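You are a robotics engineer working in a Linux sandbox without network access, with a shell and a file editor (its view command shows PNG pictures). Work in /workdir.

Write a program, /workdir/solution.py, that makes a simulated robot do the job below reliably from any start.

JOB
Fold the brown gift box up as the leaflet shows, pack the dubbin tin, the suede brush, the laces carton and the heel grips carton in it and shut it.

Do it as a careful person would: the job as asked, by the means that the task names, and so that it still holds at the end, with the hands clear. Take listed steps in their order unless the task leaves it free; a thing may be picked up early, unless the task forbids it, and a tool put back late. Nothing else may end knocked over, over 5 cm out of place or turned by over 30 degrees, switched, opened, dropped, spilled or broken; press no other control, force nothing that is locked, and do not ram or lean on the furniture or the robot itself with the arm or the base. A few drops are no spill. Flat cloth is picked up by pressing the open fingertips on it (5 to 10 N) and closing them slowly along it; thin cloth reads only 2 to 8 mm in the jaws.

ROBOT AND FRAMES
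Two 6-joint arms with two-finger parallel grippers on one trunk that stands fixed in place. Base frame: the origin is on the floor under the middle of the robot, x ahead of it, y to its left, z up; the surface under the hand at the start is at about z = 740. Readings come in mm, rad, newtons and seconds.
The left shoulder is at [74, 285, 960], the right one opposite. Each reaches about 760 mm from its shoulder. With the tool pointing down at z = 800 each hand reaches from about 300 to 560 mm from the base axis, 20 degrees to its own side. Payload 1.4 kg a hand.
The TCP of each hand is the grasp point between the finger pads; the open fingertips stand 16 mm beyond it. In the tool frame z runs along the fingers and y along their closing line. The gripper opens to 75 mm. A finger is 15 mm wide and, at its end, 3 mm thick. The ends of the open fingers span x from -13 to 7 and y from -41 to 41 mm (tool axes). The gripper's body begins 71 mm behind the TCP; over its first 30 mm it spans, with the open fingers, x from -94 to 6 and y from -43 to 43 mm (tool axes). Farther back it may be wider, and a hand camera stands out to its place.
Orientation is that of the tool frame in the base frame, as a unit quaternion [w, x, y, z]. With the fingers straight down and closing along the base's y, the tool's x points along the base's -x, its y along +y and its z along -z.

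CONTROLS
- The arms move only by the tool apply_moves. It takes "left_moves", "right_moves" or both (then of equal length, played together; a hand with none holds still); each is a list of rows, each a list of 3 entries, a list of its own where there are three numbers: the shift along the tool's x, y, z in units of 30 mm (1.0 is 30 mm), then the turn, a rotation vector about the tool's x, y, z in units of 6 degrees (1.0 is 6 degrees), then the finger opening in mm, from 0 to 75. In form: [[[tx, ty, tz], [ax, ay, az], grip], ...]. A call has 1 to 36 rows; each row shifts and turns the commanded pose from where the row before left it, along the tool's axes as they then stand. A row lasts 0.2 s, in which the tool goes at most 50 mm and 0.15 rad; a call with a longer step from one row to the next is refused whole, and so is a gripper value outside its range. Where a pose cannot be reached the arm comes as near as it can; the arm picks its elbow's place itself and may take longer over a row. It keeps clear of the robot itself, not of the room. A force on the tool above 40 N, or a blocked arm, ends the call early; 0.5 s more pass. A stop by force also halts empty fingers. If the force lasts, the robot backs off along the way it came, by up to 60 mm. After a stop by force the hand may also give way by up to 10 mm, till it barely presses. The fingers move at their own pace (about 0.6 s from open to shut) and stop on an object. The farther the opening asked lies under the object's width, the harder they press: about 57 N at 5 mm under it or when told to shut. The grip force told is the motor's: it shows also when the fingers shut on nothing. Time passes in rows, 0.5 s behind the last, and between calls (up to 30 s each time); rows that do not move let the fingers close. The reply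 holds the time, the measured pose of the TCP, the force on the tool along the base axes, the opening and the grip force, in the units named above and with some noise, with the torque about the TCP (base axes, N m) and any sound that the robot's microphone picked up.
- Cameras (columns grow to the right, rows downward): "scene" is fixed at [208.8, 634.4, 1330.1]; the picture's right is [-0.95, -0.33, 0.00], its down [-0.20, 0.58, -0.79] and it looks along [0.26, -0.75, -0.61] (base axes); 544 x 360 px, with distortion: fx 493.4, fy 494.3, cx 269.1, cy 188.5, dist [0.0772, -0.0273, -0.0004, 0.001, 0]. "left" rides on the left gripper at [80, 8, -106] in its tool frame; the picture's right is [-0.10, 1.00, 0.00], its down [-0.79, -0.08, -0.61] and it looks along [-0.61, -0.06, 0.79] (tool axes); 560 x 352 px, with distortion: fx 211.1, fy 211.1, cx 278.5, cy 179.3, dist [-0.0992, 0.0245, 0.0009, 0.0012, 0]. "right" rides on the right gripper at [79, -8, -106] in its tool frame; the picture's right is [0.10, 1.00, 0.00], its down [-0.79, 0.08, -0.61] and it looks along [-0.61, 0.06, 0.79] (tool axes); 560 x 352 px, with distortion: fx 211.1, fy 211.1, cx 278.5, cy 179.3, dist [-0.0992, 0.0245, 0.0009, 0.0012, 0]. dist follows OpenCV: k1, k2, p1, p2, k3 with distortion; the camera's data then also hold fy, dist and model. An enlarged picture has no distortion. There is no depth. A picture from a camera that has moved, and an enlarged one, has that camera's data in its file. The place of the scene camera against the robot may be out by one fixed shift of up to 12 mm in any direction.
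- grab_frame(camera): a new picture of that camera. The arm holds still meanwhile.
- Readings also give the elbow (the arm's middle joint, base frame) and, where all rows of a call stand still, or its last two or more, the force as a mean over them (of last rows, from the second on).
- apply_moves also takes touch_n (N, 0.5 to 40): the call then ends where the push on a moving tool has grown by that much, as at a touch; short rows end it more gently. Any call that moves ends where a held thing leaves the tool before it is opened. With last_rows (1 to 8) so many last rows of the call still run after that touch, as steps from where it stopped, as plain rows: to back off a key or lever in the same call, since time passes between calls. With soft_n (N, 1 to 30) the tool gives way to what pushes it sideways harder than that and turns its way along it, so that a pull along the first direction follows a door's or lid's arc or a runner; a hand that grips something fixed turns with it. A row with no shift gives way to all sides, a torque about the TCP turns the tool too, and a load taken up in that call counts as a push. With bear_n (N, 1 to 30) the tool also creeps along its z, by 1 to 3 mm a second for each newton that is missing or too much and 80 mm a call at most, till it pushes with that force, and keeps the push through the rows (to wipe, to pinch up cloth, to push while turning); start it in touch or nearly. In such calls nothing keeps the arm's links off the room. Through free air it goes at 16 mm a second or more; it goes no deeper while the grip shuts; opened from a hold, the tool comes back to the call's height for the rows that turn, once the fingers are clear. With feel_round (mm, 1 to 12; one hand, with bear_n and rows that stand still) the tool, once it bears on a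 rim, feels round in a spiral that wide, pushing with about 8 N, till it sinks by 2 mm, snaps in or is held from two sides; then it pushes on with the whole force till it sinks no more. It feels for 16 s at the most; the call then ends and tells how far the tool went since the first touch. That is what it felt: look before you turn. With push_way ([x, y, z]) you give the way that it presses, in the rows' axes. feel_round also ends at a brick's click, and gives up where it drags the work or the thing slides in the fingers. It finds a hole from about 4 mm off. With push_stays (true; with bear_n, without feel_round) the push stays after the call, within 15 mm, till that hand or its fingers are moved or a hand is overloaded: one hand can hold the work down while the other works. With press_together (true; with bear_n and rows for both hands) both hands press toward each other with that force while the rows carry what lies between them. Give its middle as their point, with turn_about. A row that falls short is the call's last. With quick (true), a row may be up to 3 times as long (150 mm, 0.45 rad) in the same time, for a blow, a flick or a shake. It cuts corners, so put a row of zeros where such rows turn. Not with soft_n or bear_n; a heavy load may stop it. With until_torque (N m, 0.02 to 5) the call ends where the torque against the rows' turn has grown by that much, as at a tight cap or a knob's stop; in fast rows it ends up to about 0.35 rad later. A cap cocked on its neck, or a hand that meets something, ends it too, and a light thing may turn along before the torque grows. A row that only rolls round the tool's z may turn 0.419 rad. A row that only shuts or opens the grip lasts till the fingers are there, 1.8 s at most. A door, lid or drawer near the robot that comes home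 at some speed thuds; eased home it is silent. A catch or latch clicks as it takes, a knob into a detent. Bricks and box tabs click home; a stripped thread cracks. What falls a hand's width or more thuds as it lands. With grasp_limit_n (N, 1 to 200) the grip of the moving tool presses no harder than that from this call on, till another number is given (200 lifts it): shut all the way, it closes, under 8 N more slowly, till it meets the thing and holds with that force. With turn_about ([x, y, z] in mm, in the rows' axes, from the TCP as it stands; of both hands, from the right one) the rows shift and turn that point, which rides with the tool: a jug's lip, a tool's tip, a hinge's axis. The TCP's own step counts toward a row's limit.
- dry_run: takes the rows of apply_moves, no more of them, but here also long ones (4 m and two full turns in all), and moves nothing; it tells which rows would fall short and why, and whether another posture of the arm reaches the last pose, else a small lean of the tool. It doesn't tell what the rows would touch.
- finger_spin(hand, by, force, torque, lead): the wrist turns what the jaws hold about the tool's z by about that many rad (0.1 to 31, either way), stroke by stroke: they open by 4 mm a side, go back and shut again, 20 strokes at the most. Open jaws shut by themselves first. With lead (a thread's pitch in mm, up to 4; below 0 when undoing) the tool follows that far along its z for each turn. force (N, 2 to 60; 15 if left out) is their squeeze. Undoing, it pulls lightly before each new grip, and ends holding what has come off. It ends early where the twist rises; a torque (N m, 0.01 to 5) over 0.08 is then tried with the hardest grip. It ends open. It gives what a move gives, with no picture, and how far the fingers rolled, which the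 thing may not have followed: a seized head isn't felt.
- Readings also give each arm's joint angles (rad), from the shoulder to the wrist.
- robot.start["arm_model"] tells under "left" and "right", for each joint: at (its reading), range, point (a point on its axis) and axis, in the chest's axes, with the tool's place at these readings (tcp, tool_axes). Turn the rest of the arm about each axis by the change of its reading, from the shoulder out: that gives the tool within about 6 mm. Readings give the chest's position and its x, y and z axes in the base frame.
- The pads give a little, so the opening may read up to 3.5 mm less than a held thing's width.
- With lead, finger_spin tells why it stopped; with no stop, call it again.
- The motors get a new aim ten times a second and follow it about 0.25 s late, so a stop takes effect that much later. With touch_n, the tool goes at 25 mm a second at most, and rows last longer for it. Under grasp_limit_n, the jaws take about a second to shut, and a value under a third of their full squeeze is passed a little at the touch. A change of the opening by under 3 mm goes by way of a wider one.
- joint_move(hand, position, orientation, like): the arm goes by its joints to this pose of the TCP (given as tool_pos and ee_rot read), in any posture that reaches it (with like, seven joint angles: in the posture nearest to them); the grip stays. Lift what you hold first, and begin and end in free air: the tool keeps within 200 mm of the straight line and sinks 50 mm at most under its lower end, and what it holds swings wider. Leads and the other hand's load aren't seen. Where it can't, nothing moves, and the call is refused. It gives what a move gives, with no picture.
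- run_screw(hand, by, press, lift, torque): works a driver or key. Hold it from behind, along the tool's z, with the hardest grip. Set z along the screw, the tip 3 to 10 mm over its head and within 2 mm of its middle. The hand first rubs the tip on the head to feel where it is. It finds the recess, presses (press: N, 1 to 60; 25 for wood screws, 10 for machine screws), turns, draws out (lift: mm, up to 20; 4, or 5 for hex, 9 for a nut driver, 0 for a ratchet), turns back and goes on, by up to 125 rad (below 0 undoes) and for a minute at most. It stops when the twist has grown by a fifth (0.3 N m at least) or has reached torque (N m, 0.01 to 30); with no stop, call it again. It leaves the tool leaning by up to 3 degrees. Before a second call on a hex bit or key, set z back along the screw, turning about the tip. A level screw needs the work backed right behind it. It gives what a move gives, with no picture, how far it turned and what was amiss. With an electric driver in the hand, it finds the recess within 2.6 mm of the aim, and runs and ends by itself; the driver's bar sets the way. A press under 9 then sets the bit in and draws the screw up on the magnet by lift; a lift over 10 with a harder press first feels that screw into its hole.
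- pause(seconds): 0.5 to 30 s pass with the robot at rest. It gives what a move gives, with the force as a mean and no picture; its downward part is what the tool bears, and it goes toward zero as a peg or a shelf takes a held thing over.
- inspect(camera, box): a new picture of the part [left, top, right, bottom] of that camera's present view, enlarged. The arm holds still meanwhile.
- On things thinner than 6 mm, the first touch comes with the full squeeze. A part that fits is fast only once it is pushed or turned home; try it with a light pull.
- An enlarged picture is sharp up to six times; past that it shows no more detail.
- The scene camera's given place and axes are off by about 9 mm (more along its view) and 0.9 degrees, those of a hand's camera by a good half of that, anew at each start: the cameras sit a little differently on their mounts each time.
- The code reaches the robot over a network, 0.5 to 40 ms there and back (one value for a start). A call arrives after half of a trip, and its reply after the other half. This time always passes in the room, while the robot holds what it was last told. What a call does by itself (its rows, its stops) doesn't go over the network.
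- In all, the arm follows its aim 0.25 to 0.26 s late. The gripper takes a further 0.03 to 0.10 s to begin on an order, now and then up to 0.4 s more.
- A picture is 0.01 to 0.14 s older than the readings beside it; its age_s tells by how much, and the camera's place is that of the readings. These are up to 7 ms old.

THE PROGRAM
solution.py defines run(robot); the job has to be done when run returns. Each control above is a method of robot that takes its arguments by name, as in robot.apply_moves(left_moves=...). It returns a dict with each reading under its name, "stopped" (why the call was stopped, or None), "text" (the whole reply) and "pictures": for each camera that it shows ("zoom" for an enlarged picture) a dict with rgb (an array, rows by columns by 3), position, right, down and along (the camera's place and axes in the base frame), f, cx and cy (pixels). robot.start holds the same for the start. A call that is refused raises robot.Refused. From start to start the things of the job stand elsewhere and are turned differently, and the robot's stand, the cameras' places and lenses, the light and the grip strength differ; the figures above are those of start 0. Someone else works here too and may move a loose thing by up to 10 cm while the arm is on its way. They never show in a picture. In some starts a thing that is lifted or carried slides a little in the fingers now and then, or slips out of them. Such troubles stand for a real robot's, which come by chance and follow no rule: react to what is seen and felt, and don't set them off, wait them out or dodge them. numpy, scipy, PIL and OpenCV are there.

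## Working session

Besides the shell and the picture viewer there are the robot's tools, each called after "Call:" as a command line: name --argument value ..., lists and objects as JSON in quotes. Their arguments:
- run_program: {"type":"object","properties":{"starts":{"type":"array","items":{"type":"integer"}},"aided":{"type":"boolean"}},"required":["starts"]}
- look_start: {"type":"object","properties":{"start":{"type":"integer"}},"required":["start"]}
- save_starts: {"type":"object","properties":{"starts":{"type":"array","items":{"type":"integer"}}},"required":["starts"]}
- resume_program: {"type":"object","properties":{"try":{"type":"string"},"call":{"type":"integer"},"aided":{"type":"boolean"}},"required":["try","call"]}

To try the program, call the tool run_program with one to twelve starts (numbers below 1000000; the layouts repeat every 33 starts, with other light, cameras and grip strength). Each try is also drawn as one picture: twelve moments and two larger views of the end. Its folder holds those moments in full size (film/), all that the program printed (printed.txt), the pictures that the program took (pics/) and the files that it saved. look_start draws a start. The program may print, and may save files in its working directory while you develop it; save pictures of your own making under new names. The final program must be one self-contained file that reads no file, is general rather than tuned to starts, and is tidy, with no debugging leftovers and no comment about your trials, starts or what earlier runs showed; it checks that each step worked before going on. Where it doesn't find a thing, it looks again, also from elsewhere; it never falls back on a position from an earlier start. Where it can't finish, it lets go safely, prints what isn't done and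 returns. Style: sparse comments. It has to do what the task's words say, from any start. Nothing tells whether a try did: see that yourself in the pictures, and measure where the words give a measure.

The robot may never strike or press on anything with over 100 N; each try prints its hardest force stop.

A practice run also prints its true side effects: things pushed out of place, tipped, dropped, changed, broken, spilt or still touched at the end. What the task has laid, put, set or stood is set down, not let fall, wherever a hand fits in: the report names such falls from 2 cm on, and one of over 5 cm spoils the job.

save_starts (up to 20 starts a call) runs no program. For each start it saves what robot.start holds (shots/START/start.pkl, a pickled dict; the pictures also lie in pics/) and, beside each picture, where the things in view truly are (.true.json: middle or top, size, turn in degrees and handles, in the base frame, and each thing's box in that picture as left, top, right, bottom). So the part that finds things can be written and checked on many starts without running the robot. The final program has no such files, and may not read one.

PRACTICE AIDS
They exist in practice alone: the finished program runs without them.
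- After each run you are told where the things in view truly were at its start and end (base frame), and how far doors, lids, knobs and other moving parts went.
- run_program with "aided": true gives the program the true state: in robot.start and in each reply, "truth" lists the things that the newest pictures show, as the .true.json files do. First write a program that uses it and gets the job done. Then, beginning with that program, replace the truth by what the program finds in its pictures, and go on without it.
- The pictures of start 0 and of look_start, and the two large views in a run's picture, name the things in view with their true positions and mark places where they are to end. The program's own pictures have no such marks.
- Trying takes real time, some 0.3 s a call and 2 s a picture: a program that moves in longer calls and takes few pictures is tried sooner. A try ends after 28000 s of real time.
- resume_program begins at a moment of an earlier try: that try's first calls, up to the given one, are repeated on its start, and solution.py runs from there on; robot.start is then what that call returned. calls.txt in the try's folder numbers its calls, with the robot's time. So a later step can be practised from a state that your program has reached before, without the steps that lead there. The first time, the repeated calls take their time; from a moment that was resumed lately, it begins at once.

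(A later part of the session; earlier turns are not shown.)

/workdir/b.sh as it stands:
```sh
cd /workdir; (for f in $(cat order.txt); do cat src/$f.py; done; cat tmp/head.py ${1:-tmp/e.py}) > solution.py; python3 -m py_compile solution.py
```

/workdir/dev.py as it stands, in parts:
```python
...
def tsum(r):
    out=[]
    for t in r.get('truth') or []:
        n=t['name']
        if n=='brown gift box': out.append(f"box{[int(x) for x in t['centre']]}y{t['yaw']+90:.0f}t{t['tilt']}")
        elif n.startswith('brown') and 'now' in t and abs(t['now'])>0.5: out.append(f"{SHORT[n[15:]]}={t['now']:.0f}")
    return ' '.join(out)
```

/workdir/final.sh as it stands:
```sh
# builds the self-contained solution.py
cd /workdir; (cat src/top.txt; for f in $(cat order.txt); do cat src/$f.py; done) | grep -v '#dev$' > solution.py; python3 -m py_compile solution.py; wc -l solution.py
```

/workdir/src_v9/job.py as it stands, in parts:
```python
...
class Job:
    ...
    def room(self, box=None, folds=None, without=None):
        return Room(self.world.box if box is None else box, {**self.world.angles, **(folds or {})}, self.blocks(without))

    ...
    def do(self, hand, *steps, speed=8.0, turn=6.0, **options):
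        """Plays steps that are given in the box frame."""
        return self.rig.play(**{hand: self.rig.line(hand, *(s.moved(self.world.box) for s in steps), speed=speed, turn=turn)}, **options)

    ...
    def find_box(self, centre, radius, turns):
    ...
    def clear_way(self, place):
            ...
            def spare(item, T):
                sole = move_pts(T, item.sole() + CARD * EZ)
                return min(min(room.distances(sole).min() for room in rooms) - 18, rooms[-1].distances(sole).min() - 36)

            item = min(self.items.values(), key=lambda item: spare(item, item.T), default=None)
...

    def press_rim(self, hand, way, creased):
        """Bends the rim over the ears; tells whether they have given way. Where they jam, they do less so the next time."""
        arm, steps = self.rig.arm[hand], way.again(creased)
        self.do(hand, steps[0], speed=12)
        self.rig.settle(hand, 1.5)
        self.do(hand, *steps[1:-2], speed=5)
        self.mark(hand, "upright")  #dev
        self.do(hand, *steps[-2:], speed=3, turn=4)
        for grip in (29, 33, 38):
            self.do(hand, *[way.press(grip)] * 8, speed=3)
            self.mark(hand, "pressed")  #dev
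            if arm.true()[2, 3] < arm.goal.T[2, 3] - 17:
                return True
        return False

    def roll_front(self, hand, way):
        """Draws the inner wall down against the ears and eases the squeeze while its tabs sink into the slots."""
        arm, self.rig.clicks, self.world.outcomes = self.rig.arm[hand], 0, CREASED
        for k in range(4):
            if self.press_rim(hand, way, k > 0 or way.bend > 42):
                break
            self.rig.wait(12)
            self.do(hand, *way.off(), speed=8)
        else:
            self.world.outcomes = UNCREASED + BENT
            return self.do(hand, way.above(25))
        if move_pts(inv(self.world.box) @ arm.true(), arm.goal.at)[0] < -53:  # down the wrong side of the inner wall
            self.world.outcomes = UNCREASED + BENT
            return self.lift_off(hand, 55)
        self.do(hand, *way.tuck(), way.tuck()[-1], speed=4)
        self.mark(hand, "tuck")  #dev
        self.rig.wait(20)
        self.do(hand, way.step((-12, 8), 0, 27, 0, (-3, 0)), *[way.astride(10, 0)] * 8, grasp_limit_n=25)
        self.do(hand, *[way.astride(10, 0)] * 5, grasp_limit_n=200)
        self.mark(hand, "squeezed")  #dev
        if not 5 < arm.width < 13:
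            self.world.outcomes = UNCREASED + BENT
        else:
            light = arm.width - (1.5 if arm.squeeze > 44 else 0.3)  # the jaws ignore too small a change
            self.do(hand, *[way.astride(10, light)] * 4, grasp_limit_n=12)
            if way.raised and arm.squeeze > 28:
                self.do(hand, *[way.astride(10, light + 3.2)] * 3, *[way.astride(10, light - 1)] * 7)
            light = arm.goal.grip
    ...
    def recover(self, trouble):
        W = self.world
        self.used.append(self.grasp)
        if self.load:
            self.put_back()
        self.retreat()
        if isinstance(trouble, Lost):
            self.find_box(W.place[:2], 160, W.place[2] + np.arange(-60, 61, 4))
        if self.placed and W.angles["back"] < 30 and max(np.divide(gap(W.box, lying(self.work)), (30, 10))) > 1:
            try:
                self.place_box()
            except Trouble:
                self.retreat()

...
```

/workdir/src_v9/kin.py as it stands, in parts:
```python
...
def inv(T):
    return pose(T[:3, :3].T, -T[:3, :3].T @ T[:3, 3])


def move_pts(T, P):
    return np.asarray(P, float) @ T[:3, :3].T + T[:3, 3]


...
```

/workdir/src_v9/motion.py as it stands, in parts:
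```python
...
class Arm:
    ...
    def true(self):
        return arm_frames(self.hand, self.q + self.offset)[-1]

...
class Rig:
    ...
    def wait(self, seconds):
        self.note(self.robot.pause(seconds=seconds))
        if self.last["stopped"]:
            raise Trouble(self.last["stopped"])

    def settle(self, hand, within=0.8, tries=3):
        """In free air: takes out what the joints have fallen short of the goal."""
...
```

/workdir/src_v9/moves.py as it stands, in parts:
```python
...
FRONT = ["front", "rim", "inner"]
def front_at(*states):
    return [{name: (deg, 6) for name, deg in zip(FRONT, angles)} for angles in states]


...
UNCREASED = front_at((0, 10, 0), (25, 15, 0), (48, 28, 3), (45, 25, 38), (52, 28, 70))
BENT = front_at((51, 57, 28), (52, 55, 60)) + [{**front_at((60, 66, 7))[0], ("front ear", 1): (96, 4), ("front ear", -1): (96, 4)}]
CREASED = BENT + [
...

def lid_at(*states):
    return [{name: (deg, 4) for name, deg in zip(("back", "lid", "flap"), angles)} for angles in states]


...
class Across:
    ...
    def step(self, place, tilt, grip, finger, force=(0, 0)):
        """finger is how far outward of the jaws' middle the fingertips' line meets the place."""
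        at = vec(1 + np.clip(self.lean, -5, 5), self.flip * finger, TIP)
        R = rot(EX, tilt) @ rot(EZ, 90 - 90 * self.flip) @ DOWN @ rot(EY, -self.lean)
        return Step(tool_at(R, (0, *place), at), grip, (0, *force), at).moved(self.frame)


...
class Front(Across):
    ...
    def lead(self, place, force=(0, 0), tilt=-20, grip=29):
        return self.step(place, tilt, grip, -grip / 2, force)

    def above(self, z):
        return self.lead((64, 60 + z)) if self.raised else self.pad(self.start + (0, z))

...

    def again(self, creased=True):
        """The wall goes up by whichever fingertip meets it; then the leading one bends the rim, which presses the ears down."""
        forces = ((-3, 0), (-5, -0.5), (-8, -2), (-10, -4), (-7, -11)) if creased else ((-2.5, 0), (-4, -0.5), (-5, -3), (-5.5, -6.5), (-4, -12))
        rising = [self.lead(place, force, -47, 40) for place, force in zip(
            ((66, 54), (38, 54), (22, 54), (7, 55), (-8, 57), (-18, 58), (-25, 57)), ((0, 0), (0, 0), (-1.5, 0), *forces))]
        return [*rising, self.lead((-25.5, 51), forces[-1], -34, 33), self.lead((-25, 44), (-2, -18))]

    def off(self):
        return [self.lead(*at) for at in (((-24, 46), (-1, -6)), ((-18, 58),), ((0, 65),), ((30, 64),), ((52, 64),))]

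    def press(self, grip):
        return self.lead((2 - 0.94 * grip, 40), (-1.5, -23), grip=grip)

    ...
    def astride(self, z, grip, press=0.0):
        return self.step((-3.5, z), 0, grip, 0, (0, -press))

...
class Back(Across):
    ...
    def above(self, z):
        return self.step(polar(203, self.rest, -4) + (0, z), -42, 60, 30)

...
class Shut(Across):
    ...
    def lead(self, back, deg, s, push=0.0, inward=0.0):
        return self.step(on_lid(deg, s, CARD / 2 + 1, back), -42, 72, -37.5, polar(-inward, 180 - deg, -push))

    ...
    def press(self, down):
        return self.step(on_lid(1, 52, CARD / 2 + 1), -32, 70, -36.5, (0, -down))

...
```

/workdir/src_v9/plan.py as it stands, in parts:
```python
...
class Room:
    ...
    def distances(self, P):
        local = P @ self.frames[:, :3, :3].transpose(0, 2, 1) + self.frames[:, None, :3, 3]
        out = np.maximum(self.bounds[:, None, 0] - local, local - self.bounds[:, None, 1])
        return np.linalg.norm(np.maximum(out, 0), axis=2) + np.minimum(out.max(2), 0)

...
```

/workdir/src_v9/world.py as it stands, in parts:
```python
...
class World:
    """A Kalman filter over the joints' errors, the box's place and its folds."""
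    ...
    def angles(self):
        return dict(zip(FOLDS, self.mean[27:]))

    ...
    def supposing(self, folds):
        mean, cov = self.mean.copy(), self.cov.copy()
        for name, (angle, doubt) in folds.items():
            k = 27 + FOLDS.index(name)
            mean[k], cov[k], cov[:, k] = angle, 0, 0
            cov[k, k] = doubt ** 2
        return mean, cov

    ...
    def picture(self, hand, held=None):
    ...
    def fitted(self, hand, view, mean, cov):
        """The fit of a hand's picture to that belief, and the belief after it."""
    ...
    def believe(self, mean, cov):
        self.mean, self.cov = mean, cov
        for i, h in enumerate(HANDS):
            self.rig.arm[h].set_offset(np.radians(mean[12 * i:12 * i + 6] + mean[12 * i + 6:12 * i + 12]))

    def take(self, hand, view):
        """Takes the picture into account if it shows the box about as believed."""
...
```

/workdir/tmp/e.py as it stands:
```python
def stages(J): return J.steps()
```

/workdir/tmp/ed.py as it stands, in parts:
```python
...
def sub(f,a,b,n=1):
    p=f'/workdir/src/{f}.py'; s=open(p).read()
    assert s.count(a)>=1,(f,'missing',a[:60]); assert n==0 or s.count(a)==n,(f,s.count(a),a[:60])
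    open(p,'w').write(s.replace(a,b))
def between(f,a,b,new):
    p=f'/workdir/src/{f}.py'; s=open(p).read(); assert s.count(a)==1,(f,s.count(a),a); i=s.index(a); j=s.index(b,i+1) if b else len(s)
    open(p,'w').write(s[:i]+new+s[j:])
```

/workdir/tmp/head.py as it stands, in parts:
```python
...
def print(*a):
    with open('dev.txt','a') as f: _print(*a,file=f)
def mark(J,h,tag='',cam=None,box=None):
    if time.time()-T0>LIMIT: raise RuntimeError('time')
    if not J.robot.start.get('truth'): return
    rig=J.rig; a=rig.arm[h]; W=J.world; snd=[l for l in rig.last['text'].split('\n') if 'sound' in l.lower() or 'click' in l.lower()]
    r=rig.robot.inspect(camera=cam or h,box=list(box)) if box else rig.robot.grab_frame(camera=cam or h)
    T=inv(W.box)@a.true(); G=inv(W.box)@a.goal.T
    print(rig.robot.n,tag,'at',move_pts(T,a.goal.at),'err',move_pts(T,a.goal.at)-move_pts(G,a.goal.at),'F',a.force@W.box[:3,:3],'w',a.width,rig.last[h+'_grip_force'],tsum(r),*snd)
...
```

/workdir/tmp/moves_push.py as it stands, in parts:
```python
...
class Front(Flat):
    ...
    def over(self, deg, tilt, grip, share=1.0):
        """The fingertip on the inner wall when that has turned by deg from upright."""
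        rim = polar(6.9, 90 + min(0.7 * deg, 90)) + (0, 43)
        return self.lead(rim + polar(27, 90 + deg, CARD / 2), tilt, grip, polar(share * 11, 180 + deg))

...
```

```bash
cd /workdir; for v in 5 6 7; do echo "== v$v"; sed -n '/^class Front/,/def again/p' src_v$v/moves.py | grep -A1 -E "def (back|above)"; done; sed -n '/    def fold_front(/,/    def seat/p' src_v6/job.py; ./py tmp/tr.py 082_start113 394 403 left | cut -c1-170; ./py tmp/tr.py 082_start117 379 387 left | cut -c1-170;  ./py tmp/tr.py 082_start101 267 272 left | cut -c1-170
```

```text
== v5
    def above(self, z):
        return self.lead((52, 60 + z)) if self.raised else self.pad(self.start + (0, z))
--
    def back(self):
        return [self.pad(p) for p in ((-10, 72), (10, 76), (36, 72), (62, 70), (72, 80))]
== v6
    def above(self, z):
        return self.lead((52, 60 + z)) if self.raised else self.pad(self.start + (0, z))
--
    def back(self):
        return [self.pad(p) for p in ((-10, 72), (10, 76), (36, 72), (62, 70), (72, 80))]
== v7
    def above(self, z):
        return self.lead((64, 60 + z)) if self.raised else self.pad(self.start + (0, z))
--
    def back(self):
        return [self.pad(p) for p in ((-10, 72), (10, 76), (36, 73), (60, 73), (70, 90), (102, 90))]
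    def fold_front(self):
        W = self.world
        hand, way, hold = self.take_places("front")
        self.do(hand, way.above(15), speed=15)
        self.look(hand)
        W.outcomes = UNCREASED
        if not way.raised:
            self.do(hand, way.above(6), speed=5)
            self.rig.settle(hand)
            self.do(hand, *way.sweep(), speed=6)
            self.mark(hand, "swept")  #dev
            self.rig.wait(5)
            self.do(hand, *way.back(), speed=12)
        self.roll_front(hand, way)
        self.let_go(hand, hold)
        self.look(hand)

    def seat(self, along):
394 apply_moves 12 grip 32.0  tip [-124.7   -8.4   82. ] z [0.21, -0.03, -0.98] q [24, 44, 78, 59, 76, 13] F [ 1.7 -0.5 -3.9] w 32.0 0.0 apart 162 
395 apply_moves 3 grip 29.0  tip [-141.2   -6.3   59.3] z [0.32, -0.02, -0.95] q [19, 44, 84, 51, 70, 10] F [-2.7  0.5  7.9] w 28.9 0.1 apart 180 
396 apply_moves 1 grip 29.0  tip [-138.8   -6.1   54.4] z [0.33, -0.03, -0.94] q [19, 45, 84, 51, 69, 10] F [ -5.6 -10.2   7.7] w 28.6 0.0 apart 177 
397 apply_moves 1 grip 29.0  tip [-135.2   -6.2   52.7] z [0.34, -0.03, -0.94] q [19, 46, 84, 51, 68, 11] F [ -5.8 -11.2   7.3] w 28.6 0.1 apart 173 
398 apply_moves 2 grip 29.0  tip [-130.1   21.7   54. ] z [0.33, 0.09, -0.94] q [20, 45, 84, 44, 70, 11] F [-1.   2.2 -3.9] w 29.1 0.1 apart 169 
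399 apply_moves 21 grip 29.0  tip [-58.2  30.6  51.3] z [0.32, 0.11, -0.94] q [28, 49, 77, 43, 72, 22] F [-5.6 -1.4 24.8] w 28.6 0.1 apart 101 
400 apply_moves 9 grip 29.0  tip [-89.2  22.9   5. ] z [0.19, 0.09, -0.98] q [28, 53, 80, 41, 80, 21] F [-0.2 -0.5  1.9] w 29.1 1.3 apart 115 stopped in row 4 (left hand)
401 apply_moves 10 grip 29.0  tip [-86.   19.6   0.9] z [0.18, 0.1, -0.98] q [29, 52, 81, 39, 80, 21] F [-3.1  1.3 16.2] w 29.1 0.7 apart 112 
403 apply_moves 11 grip 27.0  tip [-80.   13.2   1.1] z [-0.1, 0.05, -0.99] q [35, 60, 65, 56, 95, 26] F [-8.9 -5.1 23. ] w 28.3 8.8 apart 78 
379 pause 0 grip []  tip [-13.5   7.2  65.5] z [0.22, 0.03, -0.97] q [35, 55, 60, 56, 79, 27] F [-3.8 -5.   5.6] w 32.2 0.4 apart 51 
380 apply_moves 12 grip 32.0  tip [-125.2   -2.5   76.4] z [0.2, -0.02, -0.98] q [23, 47, 73, 58, 79, 13] F [ 0.6 -0.2 -3.9] w 32.2 0.1 apart 161 
381 apply_moves 3 grip 29.0  tip [-143.8   -2.7   52.1] z [0.32, -0.01, -0.95] q [18, 47, 80, 50, 72, 9] F [-1.4 -0.5  5.6] w 28.8 0.0 apart 179 
382 apply_moves 1 grip 29.0  tip [-143.8   -2.6   50.8] z [0.32, -0.01, -0.95] q [18, 47, 80, 50, 71, 9] F [-2.7 -4.9  7.3] w 28.5 0.0 apart 179 
383 apply_moves 1 grip 29.0  tip [-140.8   -3.    50.3] z [0.33, -0.01, -0.94] q [18, 47, 80, 49, 71, 10] F [-6.  -0.7  9.2] w 28.5 0.1 apart 176 
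384 apply_moves 1 grip 29.0  tip [-136.3   -2.4   49.2] z [0.34, -0.02, -0.94] q [19, 47, 80, 49, 70, 10] F [ -6.6 -12.4   6.7] w 28.5 0.1 apart 171 
385 apply_moves 20 grip 29.0  tip [-72.4  14.5   0.6] z [0.24, 0.05, -0.97] q [28, 56, 75, 41, 78, 20] F [-2.1  5.7 13.4] w 28.8 0.6 apart 99 
386 apply_moves 9 grip 29.0  tip [-73.6  13.7  -1.3] z [0.23, 0.06, -0.97] q [28, 55, 76, 40, 78, 21] F [-2.   2.5 19.7] w 28.5 0.1 apart 100 
267 pause 0 grip []  tip [-8.7  2.  69. ] z [0.24, 0.01, -0.97] q [35, 57, 56, 59, 79, 24] F [ -6.1 -11.4   4.8] w 32.4 0.0 apart 45 
268 apply_moves 12 grip 32.0  tip [-125.9   -6.3   80.3] z [0.2, -0.03, -0.98] q [23, 46, 73, 59, 79, 10] F [ 2.8  8.3 -0.5] w 32.4 0.0 apart 161 
269 apply_moves 3 grip 29.0  tip [-133.1    1.2   51.4] z [0.35, 0.0, -0.94] q [19, 47, 81, 47, 71, 6] F [-0.3  0.2  3.5] w 29.4 0.1 apart 168 
270 apply_moves 21 grip 29.0  tip [-60.2   0.3  41.3] z [0.33, -0.0, -0.95] q [27, 52, 73, 47, 73, 18] F [-5.5 -5.1 20.9] w 29.7 2.2 apart 96 
271 apply_moves 9 grip 29.0  tip [-61.1  -2.4  36. ] z [0.32, -0.01, -0.95] q [27, 53, 74, 47, 73, 18] F [-3.4  0.7 28.2] w 29.7 2.4 apart 95 
```

```bash
cd /workdir; grep -n "def box_path" -A7 src/*.py | cut -c1-170; cat > tmp/p7.py <<'EOF'
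from ed import *
between("moves", "BENT = front_at(", "\n\ndef lid_at", '''BENT = [{**front_at(front)[0], **{(name, s): angle for name, angle in (("side", sides), ("front ear", ears)) for s in (1, -1)}}
        for front, sides, ears in (((51, 57, 28), (84, 3), (85, 3)), ((52, 55, 60), (84, 3), (85, 3)),
                                   ((60, 66, 7), (79, 6), (96, 4)), ((55, 82, 4), (70, 7), (98, 4)))]
CREASED = BENT + [
    {"front": (90, 1.5), "rim": (84, 5), "inner": (96, 5), **{(name, s): (89.5, 0) for name in ("side", "front ear") for s in (1, -1)}}]
''')
between("moves", "    def again(self, creased=True):", "    def off(self):", '''    def over(self):
        """The leading fingertip bears down early, so that the rim bends before the wall can swing the ears inward."""
        return [self.lead(*at) for at in (((66, 56),), ((30, 56),), ((14, 58), (-1.5, 0)), ((-2, 59), (-3.5, -1)),
                                          ((-15, 55), (-5, -5)), ((-23, 49), (-3, -12)), ((-25, 44), (-2, -18)))]

    def again(self):
        """The bent wall goes up by whichever fingertip meets it; then the leading one bends the rim, which presses the ears down."""
        rising = [self.lead(place, force, -47, 40) for place, force in (
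            ((66, 54), (0, 0)), ((38, 54), (0, 0)), ((22, 54), (-1.5, 0)), ((7, 55), (-3, 0)), ((-8, 57), (-5, -0.5)),
            ((-18, 58), (-8, -2)), ((-25, 57), (-10, -4)))]
        return [*rising, self.lead((-25.5, 51), (-7, -11), -34, 33), self.lead((-25, 44), (-2, -18))]

''')
between("job", "    def press_rim(self, hand, way, creased):", "        if move_pts(inv(self.world.box) @ arm.true()", '''    def press_rim(self, hand, way, creased):
        """Bends the rim over the ears; tells how far the fingertip has sunk. Where they jam, they do less so the next time."""
        arm, steps = self.rig.arm[hand], way.again() if creased else way.over()
        self.do(hand, steps[0], speed=12)
        self.rig.settle(hand, 1.5)
        self.do(hand, *steps[1:-2 if creased else None], speed=5)
        self.mark(hand, "upright")  #dev
        if creased:
            self.do(hand, *steps[-2:], speed=3, turn=4)
        for grip in (29, 33, 38):
            self.do(hand, *[way.press(grip)] * 8, speed=3)
            self.mark(hand, "pressed")  #dev
            if (sunk := arm.goal.T[2, 3] - arm.true()[2, 3]) > 17:
                break
        return sunk

    def roll_front(self, hand, way):
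        """Draws the inner wall down against the ears and eases the squeeze while its tabs sink into the slots."""
        arm, self.rig.clicks, self.world.outcomes = self.rig.arm[hand], 0, CREASED
        for k in range(4):
            sunk = self.press_rim(hand, way, k > 0 or way.bend > 42)
            if sunk > 27.5:
                break
            if sunk <= 17:  # half-way down, the ears have swung inward under the inner wall
                self.rig.wait(12)
            self.do(hand, *way.off(), speed=8)
        else:
            self.world.outcomes = UNCREASED + BENT
            return self.do(hand, way.above(25))
''')
sub("job", '''        self.rig.wait(20)
        self.do(hand, way.step((-12, 8), 0, 27, 0, (-3, 0)), *[way.astride(10, 0)] * 8, grasp_limit_n=25)
        self.do(hand, *[way.astride(10, 0)] * 5, grasp_limit_n=200)
''', '''        if arm.width < 33:
            self.rig.wait(20)
            self.do(hand, way.step((-12, 8), 0, 27, 0, (-3, 0)), *[way.astride(10, 0)] * 8, grasp_limit_n=25)
            self.do(hand, *[way.astride(10, 0)] * 5, grasp_limit_n=200)
''')
sub("job", '''        if isinstance(trouble, Lost):
            self.find_box(''', '''        if isinstance(trouble, Lost):
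            if 20 < W.angles["front"] < 80 and not W.outcomes:
                W.outcomes = UNCREASED + CREASED
            self.find_box(''')
sub("job", '''                return min(min(room.distances(sole).min() for room in rooms) - 18, rooms[-1].distances(sole).min() - 36)
''', '''                gaps = [room.distances(sole).min() for room in rooms]
                leaves = self.placed and T is item.T and min(gaps) > gaps[0] - 2
                return min(99 if leaves else min(gaps) - 18, gaps[-1] - 36)
''')
EOF
cat tmp/ed.py; ./py tmp/p7.py; sed -n '/    def press_rim/,/    def fold_front(/p' src/job.py; sed -n 10,24p src/moves.py; sed -n '/def back(self)/,/def press/p' src/moves.py | head -26
```

```text
src/moves.py:379:def box_path(start, end, step=10.0):
src/moves.py-380-    """Places of the box on its way, turning about the blank's middle, at most step degrees or 3 steps in mm apart."""
src/moves.py-381-    turn = (end[2] - start[2] + 200) % 360 - 200
src/moves.py-382-    a, b = (vec(*p[:2]) + polar(55, p[2]) for p in (start, end))
src/moves.py-383-    n = math.ceil(max(abs(turn), np.linalg.norm(b - a) / 3, 1) / step)
src/moves.py-384-    return [vec(*(a + t * (b - a) - polar(55, start[2] + t * turn)), wrap(start[2] + t * turn)) for t in np.linspace(0, 1, n + 1)]
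src/moves.py-385-
src/moves.py-386-
import sys
def sub(f,a,b,n=1):
    p=f'/workdir/src/{f}.py'; s=open(p).read()
    assert s.count(a)>=1,(f,'missing',a[:60]); assert n==0 or s.count(a)==n,(f,s.count(a),a[:60])
    open(p,'w').write(s.replace(a,b))
def between(f,a,b,new):
    p=f'/workdir/src/{f}.py'; s=open(p).read(); assert s.count(a)==1,(f,s.count(a),a); i=s.index(a); j=s.index(b,i+1) if b else len(s)
    open(p,'w').write(s[:i]+new+s[j:])
    def press_rim(self, hand, way, creased):
        """Bends the rim over the ears; tells how far the fingertip has sunk. Where they jam, they do less so the next time."""
        arm, steps = self.rig.arm[hand], way.again() if creased else way.over()
        self.do(hand, steps[0], speed=12)
        self.rig.settle(hand, 1.5)
        self.do(hand, *steps[1:-2 if creased else None], speed=5)
        self.mark(hand, "upright")  #dev
        if creased:
            self.do(hand, *steps[-2:], speed=3, turn=4)
        for grip in (29, 33, 38):
            self.do(hand, *[way.press(grip)] * 8, speed=3)
            self.mark(hand, "pressed")  #dev
            if (sunk := arm.goal.T[2, 3] - arm.true()[2, 3]) > 17:
                break
        return sunk

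    def roll_front(self, hand, way):
        """Draws the inner wall down against the ears and eases the squeeze while its tabs sink into the slots."""
        arm, self.rig.clicks, self.world.outcomes = self.rig.arm[hand], 0, CREASED
        for k in range(4):
            sunk = self.press_rim(hand, way, k > 0 or way.bend > 42)
            if sunk > 27.5:
                break
            if sunk <= 17:  # half-way down, the ears have swung inward under the inner wall
                self.rig.wait(12)
            self.do(hand, *way.off(), speed=8)
        else:
            self.world.outcomes = UNCREASED + BENT
            return self.do(hand, way.above(25))
        if move_pts(inv(self.world.box) @ arm.true(), arm.goal.at)[0] < -53:  # down the wrong side of the inner wall
            self.world.outcomes = UNCREASED + BENT
            return self.lift_off(hand, 55)
        self.do(hand, *way.tuck(), way.tuck()[-1], speed=4)
        self.mark(hand, "tuck")  #dev
        if arm.width < 33:
            self.rig.wait(20)
            self.do(hand, way.step((-12, 8), 0, 27, 0, (-3, 0)), *[way.astride(10, 0)] * 8, grasp_limit_n=25)
            self.do(hand, *[way.astride(10, 0)] * 5, grasp_limit_n=200)
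        self.mark(hand, "squeezed")  #dev
        if not 5 < arm.width < 13:
            self.world.outcomes = UNCREASED + BENT
        else:
            light = arm.width - (1.5 if arm.squeeze > 44 else 0.3)  # the jaws ignore too small a change
            self.do(hand, *[way.astride(10, light)] * 4, grasp_limit_n=12)
            if way.raised and arm.squeeze > 28:
                self.do(hand, *[way.astride(10, light + 3.2)] * 3, *[way.astride(10, light - 1)] * 7)
            light = arm.goal.grip
            self.do(hand, *[way.astride(3, light, 22)] * 4, way.astride(3, light, 8), speed=3)
            self.mark(hand, "dragged")  #dev
        ajar, wide = arm.width + 3.5, max(30, arm.width + 15)
        self.do(hand, *[way.astride(4, ajar)] * 4, *[way.astride(14, wide)] * 3, way.astride(90, wide), grasp_limit_n=200)

    def fold_front(self):


# How the front may stand before its top has been creased over, and afterwards.
UNCREASED = front_at((0, 10, 0), (25, 15, 0), (48, 28, 3), (45, 25, 38), (52, 28, 70))
BENT = [{**front_at(front)[0], **{(name, s): angle for name, angle in (("side", sides), ("front ear", ears)) for s in (1, -1)}}
        for front, sides, ears in (((51, 57, 28), (84, 3), (85, 3)), ((52, 55, 60), (84, 3), (85, 3)),
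                                   ((60, 66, 7), (79, 6), (96, 4)), ((55, 82, 4), (70, 7), (98, 4)))]
CREASED = BENT + [
    {"front": (90, 1.5), "rim": (84, 5), "inner": (96, 5), **{(name, s): (89.5, 0) for name in ("side", "front ear") for s in (1, -1)}}]


def lid_at(*states):
    return [{name: (deg, 4) for name, deg in zip(("back", "lid", "flap"), angles)} for angles in states]


    def back(self):
        return [self.pad(p) for p in ((-10, 72), (10, 76), (36, 73), (60, 73), (70, 90), (102, 90))]

    def over(self):
        """The leading fingertip bears down early, so that the rim bends before the wall can swing the ears inward."""
        return [self.lead(*at) for at in (((66, 56),), ((30, 56),), ((14, 58), (-1.5, 0)), ((-2, 59), (-3.5, -1)),
                                          ((-15, 55), (-5, -5)), ((-23, 49), (-3, -12)), ((-25, 44), (-2, -18)))]

    def again(self):
        """The bent wall goes up by whichever fingertip meets it; then the leading one bends the rim, which presses the ears down."""
        rising = [self.lead(place, force, -47, 40) for place, force in (
            ((66, 54), (0, 0)), ((38, 54), (0, 0)), ((22, 54), (-1.5, 0)), ((7, 55), (-3, 0)), ((-8, 57), (-5, -0.5)),
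            ((-18, 58), (-8, -2)), ((-25, 57), (-10, -4)))]
        return [*rising, self.lead((-25.5, 51), (-7, -11), -34, 33), self.lead((-25, 44), (-2, -18))]

    def off(self):
        return [self.lead(*at) for at in (((-24, 46), (-1, -6)), ((-18, 58),), ((0, 65),), ((30, 64),), ((52, 64),))]

    def press(self, grip):
    def back(self):
        if self.flat:
            return [self.at(170, 30, 3, 1), self.at(170, 18, 1), self.at(200, 15), self.at(203, 25)]
        return [self.at(154, self.last - 10, 0, 1), *[self.at(r, deg) for r, deg in ((154, 80), (156, 65), (162, 48), (200, 44), (205, 55))]]

    def sample(self):
        return [self.above(30), *self.sweep()[1::5], self.at(156, 60, 1, 2), self.at(156, self.last + 5 * self.flat, 1, 2), self.back()[-1]]
```

```bash
cd /workdir; sh b.sh; sed -n '/^class Logged/,/^def /p' dev.py | head -40; head -20 tmp/tr.py | cut -c1-200
```

```text
class Logged:
    def __init__(s,robot):
        s.r=robot; s.start=robot.start; s.Refused=robot.Refused; s.log=[('start',{},robot.start,None)]; s.extra=None; s.n=0; s.n0=0; s.meta={}
    def __getattr__(s,name):
        f=getattr(s.r,name)
        def call(**kw):
            s.n+=1
            r=f(**kw)
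            s.log.append((name,kw,r,s.extra() if s.extra else None)); return r
        return call
    def save(s): pickle.dump([('skip',{},{},None)]*s.n0+s.log,open('log.pkl','wb')); pickle.dump(s.meta,open('meta.pkl','wb'))
def true_box(truth,pose,rot,EZ):
from lib import *
run=glob.glob(f'runs/{sys.argv[1]}*')[0]; a,b=int(sys.argv[2]),int(sys.argv[3]); h=sys.argv[4] if len(sys.argv)>4 else 'left'
L=pickle.load(open(run+'/log.pkl','rb')); M=pickle.load(open(run+'/meta.pkl','rb'))
m=M[max(k for k in M if k<=a)]; rob=type('R',(),{})(); rob.start=L[0][2]; rig=Rig(rob); W=World(rig,(0,0,0)); W.believe(m['mean'].copy(),m['cov'].copy())
for i in range(a,b+1):
    n,kw,r,C=L[i]
    if 'left_tool_pos' not in r or n=='grab_frame': continue
    arm=rig.arm[h]; arm.update(r); T=inv(W.box)@arm.true(); rows=kw.get(h+'_moves') or []
    o=rig.arm[OTHER[h]]; o.update(r); d=apart(hull(h,arm.q+arm.offset,arm.width),hull(OTHER[h],o.q+o.offset,o.width))
    print(i,n,len(rows),'grip',rows and round(rows[-1][2],2),kw.get('grasp_limit_n',''),'tip',move_pts(T,(0,0,16)),'z',T[:3,2].round(2).tolist(),'q',np.degrees(arm.q).round().astype(int).tolist(),'F',
```

```bash
cd /workdir; cat > tmp/t10.py <<'EOF'
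from lib import *
def test(run,k):
    L=pickle.load(open(f'runs/{run}/log.pkl','rb')); M=pickle.load(open(f'runs/{run}/meta.pkl','rb'))
    for k in k:
        m=M[k]; r=L[k][2]; rob=type('R',(),{})(); rob.start=r if 'left_tool_pos' in r else L[k-1][2]; rob.grab_frame=lambda camera:r
        rig=Rig(rob); W=World(rig,(0,0,0)); W.believe(m['mean'].copy(),m['cov'].copy())
        rig.arm['left'].mount,rig.arm['left'].mount_quality=m['mount'],1
        W.outcomes=UNCREASED+CREASED
        v=W.picture('left')
        res=[W.fitted('left',v,*W.supposing(o))[0] for o in W.outcomes]
        print(run,k,[f'{f.quality:.2f}/{(f.quality-.27)*f.count:.0f}' for f in res]); ok=W.take('left',v)
        print('  ',ok,{str(n):round(a) for n,a in W.angles.items() if n in FRONT or n[0] in('side','front ear')},tsum(r))
test('084_start167',(329,347)); test('084_start173',(410,437)); test('084_start165',(345,))
EOF
head -5 tmp/lib.py; timeout 170 ./py tmp/t10.py 2>&1 | cut -c1-260
```

```text
084_start167 329 ['0.26/-2', '0.27/-1', '0.30/7', '0.31/9', '0.42/24', '0.41/25', '0.42/27', '0.44/26', '0.49/33', '0.34/14']
   outcomes [(0.26, 245), (0.27, 245), (0.3, 246), (0.31, 256), (0.42, 158), (0.41, 179), (0.42, 181), (0.44, 152), (0.49, 149), (0.34, 202)]
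   True {'front': 52, 'rim': 79, 'inner': 2, "('side', 1)": 68, "('front ear', 1)": 98, "('side', -1)": 66, "('front ear', -1)": 98} box[434, -30, 741]y263t0 iw=1 wt=80 fw=50 Rbe=85 Lbe=83 Rfe=96 Lfe=95 Rs=66 Ls=67
084_start167 347 ['0.34/21', '0.38/28', '0.38/32', '0.40/32', '0.42/37', '0.41/36', '0.41/35', '0.47/43', '0.50/51', '0.36/24']
   outcomes [(0.34, 294), (0.38, 263), (0.38, 283), (0.4, 239), (0.42, 250), (0.41, 251), (0.41, 253), (0.47, 221), (0.5, 222), (0.36, 261)]
   True {'front': 51, 'rim': 82, 'inner': 4, "('side', 1)": 66, "('front ear', 1)": 98, "('side', -1)": 66, "('front ear', -1)": 98} box[434, -30, 741]y263t0 iw=1 wt=80 fw=50 Rbe=85 Lbe=83 Lfe=95 Rfe=96 Rs=66 Ls=67
084_start173 410 ['0.26/-2', '0.27/-1', '0.35/19', '0.32/11', '0.41/24', '0.41/26', '0.45/32', '0.44/27', '0.43/27', '0.33/13']
   outcomes [(0.26, 266), (0.27, 259), (0.35, 233), (0.32, 235), (0.41, 169), (0.41, 185), (0.45, 184), (0.44, 163), (0.43, 167), (0.33, 223)]
   True {'front': 55, 'rim': 55, 'inner': 59, "('side', 1)": 84, "('front ear', 1)": 85, "('side', -1)": 85, "('front ear', -1)": 85} box[417, 27, 741]y264t0 iw=62 wt=54 fw=56 Rbe=85 Lbe=82 Lfe=85 Rfe=85 Rs=86 Ls=86
084_start173 437 ['0.33/14', '0.34/16', '0.38/23', '0.40/25', '0.41/27', '0.43/31', '0.41/21', '0.45/24', '0.44/23', '0.48/37']
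   outcomes [(0.33, 229), (0.34, 221), (0.38, 208), (0.4, 198), (0.41, 199), (0.43, 188), (0.41, 148), (0.45, 135), (0.44, 141), (0.48, 176)]
   True {'front': 89, 'rim': 84, 'inner': 96, "('side', 1)": 90, "('front ear', 1)": 90, "('side', -1)": 90, "('front ear', -1)": 90} box[418, 28, 741]y264t0 fw=90 iw=104 wt=74 Rfe=90 Lfe=90 Rs=88 Rbe=85 Lbe=82 Ls=88
084_start165 345 ['0.29/5', '0.34/16', '0.39/26', '0.42/26', '0.47/30', '0.47/33', '0.49/36', '0.45/28', '0.48/31', '0.36/19']
   outcomes [(0.29, 251), (0.34, 238), (0.39, 222), (0.42, 176), (0.47, 153), (0.47, 162), (0.49, 164), (0.45, 152), (0.48, 148), (0.36, 211)]
   True {'front': 58, 'rim': 53, 'inner': 59, "('side', 1)": 84, "('front ear', 1)": 85, "('side', -1)": 85, "('front ear', -1)": 85} box[412, 9, 741]y258t0 iw=64 wt=46 fw=57 Lbe=83 Rbe=84 Rfe=84 Lfe=84 Ls=84 Rs=84
head: cannot open 'tmp/lib.py' for reading: No such file or directory
```

```bash
cd /workdir; timeout 100 ./py tmp/f1.py 0 13 2>&1 | tail -2 | cut -c1-120; sh final.sh; ./py tmp/lint.py; rm -rf src_v10; cp -r src src_v10; cp solution.py final_v10.py
```

```text
    raise value
TypeError: Front.again() takes 1 positional argument but 2 were given
2485 solution.py
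undefined set()
unused defs ['run']
unused attrs set()
unused consts set()
self attrs never set set()
long lines 1 151
```

Call:
run_program --starts '[211,212,213,214,215,216,217,218,219,220]'

```text
start 211: the program ran to its end; ended at 1320 s after 637 calls; force stops 0; side effects: none; picture: runs/086_start211/film.png
truly, at the start (base frame, mm): brown gift box middle [352.0, -33.0, 741.0], turned -97.0 degrees; dubbin tin middle [263.0, 154.0, 751.0], turned -15.0 degrees; brown gift box inside top [354.0, -33.0, 743.0], turned -97.0 degrees; suede brush middle [250.0, 269.0, 753.0], turned 5.0 degrees; laces carton middle [269.0, -244.0, 749.0], turned -139.0 degrees; heel grips carton middle [205.0, -330.0, 749.0], turned 94.0 degrees; brown gift box left front ear middle [277.0, 100.0, 741.0], turned to -0.0 degrees (shut 90.0, open 0.0); brown gift box right side middle [337.0, -155.0, 741.0], turned to 0.0 degrees (shut 90.0, open 0.0); brown gift box right front ear middle [246.0, -144.0, 741.0], turned to 0.0 degrees (shut 90.0, open 0.0); brown gift box wall top middle [239.0, -19.0, 741.0], turned to 0.0 degrees (shut 90.0, open 0.0); brown gift box front wall middle [264.0, -22.0, 741.0], turned to -0.0 degrees (shut 90.0, open 0.0); brown gift box inner wall middle [215.0, -16.0, 741.0], turned to 0.0 degrees (shut 90.0, open 0.0); brown gift box left side middle [368.0, 89.0, 741.0], turned to 0.0 degrees (shut 90.0, open 0.0); brown gift box right back ear middle [425.0, -166.0, 741.0], turned to 0.0 degrees (shut 90.0, open 0.0); brown gift box back wall middle [441.0, -44.0, 741.0], turned to 0.0 degrees (shut 90.0, open 0.0); brown gift box left back ear middle [456.0, 78.0, 741.0], turned to 0.0 degrees (shut 90.0, open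 0.0)
truly, at the end (base frame, mm): brown gift box middle [391.0, 22.0, 741.0], turned 168.0 degrees; dubbin tin middle [345.0, 55.0, 754.0], turned -30.0 degrees; brown gift box inside top [391.0, 20.0, 743.0], turned 168.0 degrees; suede brush middle [433.0, 40.0, 756.0], turned -13.0 degrees; heel grips carton middle [420.0, -19.0, 752.0], turned 169.0 degrees; skate wheel middle [242.0, 377.0, 776.0], turned 0.0 degrees; thumb nut middle [323.0, 362.0, 756.0], turned -90.0 degrees; yellow cone cushion middle [323.0, 417.0, 754.0], turned -90.0 degrees; toe stop middle [385.0, 362.0, 769.0], turned -90.0 degrees; parts board middle [363.0, 417.0, 759.0], turned -90.0 degrees; cushion washer middle [388.0, 417.0, 760.0], turned -90.0 degrees; cushion washer middle [388.0, 472.0, 760.0], turned -90.0 degrees; red skate truck middle [464.0, 417.0, 771.0], turned -90.0 degrees; brown gift box wall top middle [404.0, 85.0, 784.0], turned to 90.8 degrees (shut 90.0, open 0.0); brown gift box front wall middle [405.0, 89.0, 763.0], turned to 89.3 degrees (shut 90.0, open 0.0); brown gift box right side middle [292.0, 43.0, 763.0], turned to 89.7 degrees (shut 90.0, open 0.0)
truly, parts that move: brown gift box left front ear turns from 90 (shut) to 0 (open) degrees: -0 at the start, -12.6 to 138.5 on the way, 89.5 at the end; brown gift box right side turns from 90 (shut) to 0 (open) degrees: 0 at the start, 0 to 139.7 on the way, 89.7 at the end; brown gift box right front ear turns from 90 (shut) to 0 (open) degrees: 0 at the start, -11.3 to 142.7 on the way, 89.5 at the end; brown gift box wall top turns from 90 (shut) to 0 (open) degrees: 0 at the start, -0.4 to 98.2 on the way, 90.8 at the end; brown gift box front wall turns from 90 (shut) to 0 (open) degrees: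 -0 at the start, -1.8 to 93.1 on the way, 89.3 at the end; brown gift box inner wall turns from 90 (shut) to 0 (open) degrees: 0 at the start, -0.4 to 110.3 on the way, 88.3 at the end; brown gift box left side turns from 90 (shut) to 0 (open) degrees: 0 at the start, 0 to 140.3 on the way, 89.7 at the end; brown gift box right back ear turns from 90 (shut) to 0 (open) degrees: 0 at the start, -11.3 to 143.3 on the way, 89.3 at the end
The box is folded, packed and shut.

start 212: the program ran to its end; ended at 1583 s after 751 calls; force stops 0; side effects: none; picture: runs/086_start212/film.png
truly, at the start (base frame, mm): brown gift box middle [464.0, -114.0, 741.0], turned 72.0 degrees; dubbin tin middle [354.0, 204.0, 751.0], turned 62.0 degrees; brown gift box inside top [462.0, -113.0, 743.0], turned 72.0 degrees; suede brush middle [554.0, 106.0, 753.0], turned 33.0 degrees; laces carton middle [398.0, -344.0, 749.0], turned -140.0 degrees; heel grips carton middle [279.0, -286.0, 749.0], turned -49.0 degrees; brown gift box left back ear middle [341.0, -203.0, 741.0], turned to 0.0 degrees (shut 90.0, open 0.0); brown gift box right lid wing middle [332.0, 49.0, 741.0], turned to 0.0 degrees (shut 90.0, open 0.0); brown gift box left lid wing middle [261.0, -166.0, 741.0], turned to 0.0 degrees (shut 90.0, open 0.0); brown gift box left side middle [425.0, -231.0, 741.0], turned to 0.0 degrees (shut 90.0, open 0.0); brown gift box lid flap middle [224.0, -34.0, 741.0], turned to 0.0 degrees (shut 90.0, open 0.0); brown gift box lid middle [299.0, -59.0, 741.0], turned to -0.0 degrees (shut 90.0, open 0.0); brown gift box back wall middle [379.0, -86.0, 741.0], turned to -0.0 degrees (shut 90.0, open 0.0); brown gift box right back ear middle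 [418.0, 31.0, 741.0], turned to 0.0 degrees (shut 90.0, open 0.0); brown gift box left front ear middle [512.0, -259.0, 741.0], turned to -0.0 degrees (shut 90.0, open 0.0); brown gift box front wall middle [548.0, -142.0, 741.0], turned to -0.0 degrees (shut 90.0, open 0.0)
truly, at the end (base frame, mm): brown gift box middle [397.0, -18.0, 741.0], turned 173.0 degrees; dubbin tin middle [347.0, 12.0, 754.0], turned 24.0 degrees; brown gift box inside top [397.0, -20.0, 743.0], turned 173.0 degrees; suede brush middle [441.0, 12.0, 756.0], turned -9.0 degrees; laces carton middle [352.0, -41.0, 752.0], turned 173.0 degrees; heel grips carton middle [429.0, -50.0, 752.0], turned -7.0 degrees; skate wheel middle [292.0, 327.0, 776.0], turned 0.0 degrees; thumb nut middle [373.0, 312.0, 756.0], turned -90.0 degrees; yellow cone cushion middle [373.0, 367.0, 754.0], turned -90.0 degrees; toe stop middle [435.0, 312.0, 769.0], turned -90.0 degrees; parts board middle [413.0, 367.0, 759.0], turned -90.0 degrees; cushion washer middle [438.0, 367.0, 760.0], turned -90.0 degrees; brown gift box right back ear middle [312.0, -73.0, 763.0], turned to 89.3 degrees (shut 90.0, open 0.0); red skate truck middle [514.0, 367.0, 771.0], turned -90.0 degrees; brown gift box back wall middle [389.0, -86.0, 763.0], turned to 87.0 degrees (shut 90.0, open 0.0); brown gift box right front ear middle [331.0, 55.0, 763.0], turned to 89.5 degrees (shut 90.0, open 0.0)
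truly, parts that move: brown gift box left back ear turns from 90 (shut) to 0 (open) degrees: 0 at the start, -10 to 139.5 on the way, 89.3 at the end; brown gift box right lid wing turns from 90 (shut) to 0 (open) degrees: 0 at the start, 0 to 142.6 on the way, 87.4 at the end; brown gift box left lid wing turns from 90 (shut) to 0 (open) degrees: 0 at the start, 0 to 155.3 on the way, 89.5 at the end; brown gift box left side turns from 90 (shut) to 0 (open) degrees: 0 at the start, 0 to 139.1 on the way, 89.1 at the end; brown gift box lid flap turns from 90 (shut) to 0 (open) degrees: 0 at the start, 0 to 116.7 on the way, 86.8 at the end; brown gift box lid turns from 90 (shut) to 0 (open) degrees: -0 at the start, -0.3 to 92.6 on the way, 92.6 at the end; brown gift box back wall turns from 90 (shut) to 0 (open) degrees: -0 at the start, -1.8 to 90.6 on the way, 87 at the end; brown gift box right back ear turns from 90 (shut) to 0 (open) degrees: 0 at the start, -4.7 to 143.1 on the way, 89.3 at the end
The box is folded, packed and shut.

start 213: the program ran to its end; ended at 1343 s after 650 calls; force stops 0; side effects: none; picture: runs/086_start213/film.png
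truly, at the start (base frame, mm): brown gift box middle [417.0, -44.0, 741.0], turned -120.0 degrees; dubbin tin middle [388.0, 156.0, 751.0], turned 110.0 degrees; brown gift box inside top [419.0, -45.0, 743.0], turned -120.0 degrees; suede brush middle [322.0, 272.0, 753.0], turned 172.0 degrees; laces carton middle [299.0, -256.0, 749.0], turned 114.0 degrees; heel grips carton middle [465.0, -339.0, 749.0], turned -133.0 degrees; brown gift box left front ear middle [399.0, 108.0, 741.0], turned to -0.0 degrees (shut 90.0, open 0.0); brown gift box inner wall middle [297.0, 24.0, 742.0], turned to -0.0 degrees (shut 90.0, open 0.0); brown gift box wall top middle [318.0, 12.0, 741.0], turned to -0.0 degrees (shut 90.0, open 0.0); brown gift box front wall middle [340.0, 0.0, 741.0], turned to -0.0 degrees (shut 90.0, open 0.0); brown gift box right side middle [356.0, -151.0, 741.0], turned to 0.0 degrees (shut 90.0, open 0.0); brown gift box left side middle [478.0, 63.0, 741.0], turned to 0.0 degrees (shut 90.0, open 0.0); brown gift box right back ear middle [433.0, -195.0, 741.0], turned to 0.0 degrees (shut 90.0, open 0.0); brown gift box right front ear middle [277.0, -106.0, 741.0], turned to -0.0 degrees (shut 90.0, open 0.0); brown gift box right lid wing middle [514.0, -230.0, 741.0], turned to 0.0 degrees (shut 90.0, open 0.0); brown gift box left back ear middle [555.0, 18.0, 741.0], turned to 0.0 degrees (shut 90.0, open 0.0)
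truly, at the end (base frame, mm): brown gift box middle [422.0, 32.0, 741.0], turned 164.0 degrees; dubbin tin middle [377.0, 68.0, 754.0], turned 66.0 degrees; brown gift box inside top [422.0, 31.0, 743.0], turned 164.0 degrees; suede brush middle [470.0, 52.0, 756.0], turned 165.0 degrees; laces carton middle [372.0, 10.0, 752.0], turned 164.0 degrees; heel grips carton middle [454.0, -8.0, 752.0], turned 165.0 degrees; thumb nut middle [373.0, 362.0, 756.0], turned -90.0 degrees; toe stop middle [435.0, 362.0, 769.0], turned -90.0 degrees; parts board middle [413.0, 417.0, 759.0], turned -90.0 degrees; cushion washer middle [438.0, 417.0, 760.0], turned -90.0 degrees; red skate truck middle [514.0, 417.0, 771.0], turned -90.0 degrees; brown gift box right side middle [324.0, 60.0, 763.0], turned to 89.3 degrees (shut 90.0, open 0.0); brown gift box right lid wing middle [327.0, 54.0, 767.0], turned to 87.4 degrees (shut 90.0, open 0.0); brown gift box wall top middle [440.0, 94.0, 785.0], turned to 89.9 degrees (shut 90.0, open 0.0); brown gift box front wall middle [441.0, 98.0, 763.0], turned to 89.3 degrees (shut 90.0, open 0.0); brown gift box inner wall middle [439.0, 91.0, 763.0], turned to 89.1 degrees (shut 90.0, open 0.0)
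truly, parts that move: brown gift box left front ear turns from 90 (shut) to 0 (open) degrees: -0 at the start, -11.8 to 138.8 on the way, 89.5 at the end; brown gift box inner wall turns from 90 (shut) to 0 (open) degrees: -0 at the start, -0 to 109.4 on the way, 89.1 at the end; brown gift box wall top turns from 90 (shut) to 0 (open) degrees: -0 at the start, -0.2 to 98.7 on the way, 89.9 at the end; brown gift box front wall turns from 90 (shut) to 0 (open) degrees: -0 at the start, -3.1 to 92.4 on the way, 89.3 at the end; brown gift box right side turns from 90 (shut) to 0 (open) degrees: 0 at the start, 0 to 138.8 on the way, 89.3 at the end; brown gift box left side turns from 90 (shut) to 0 (open) degrees: 0 at the start, 0 to 140 on the way, 89.3 at the end; brown gift box right back ear turns from 90 (shut) to 0 (open) degrees: 0 at the start, -9.3 to 143.9 on the way, 89.3 at the end; brown gift box right front ear turns from 90 (shut) to 0 (open) degrees: -0 at the start, -9.3 to 142.8 on the way, 89.5 at the end
The box is folded, packed and shut.

start 214: the program ran to its end; ended at 1377 s after 658 calls; force stops 1, the hardest at 40 N; side effects: none; picture: runs/086_start214/film.png
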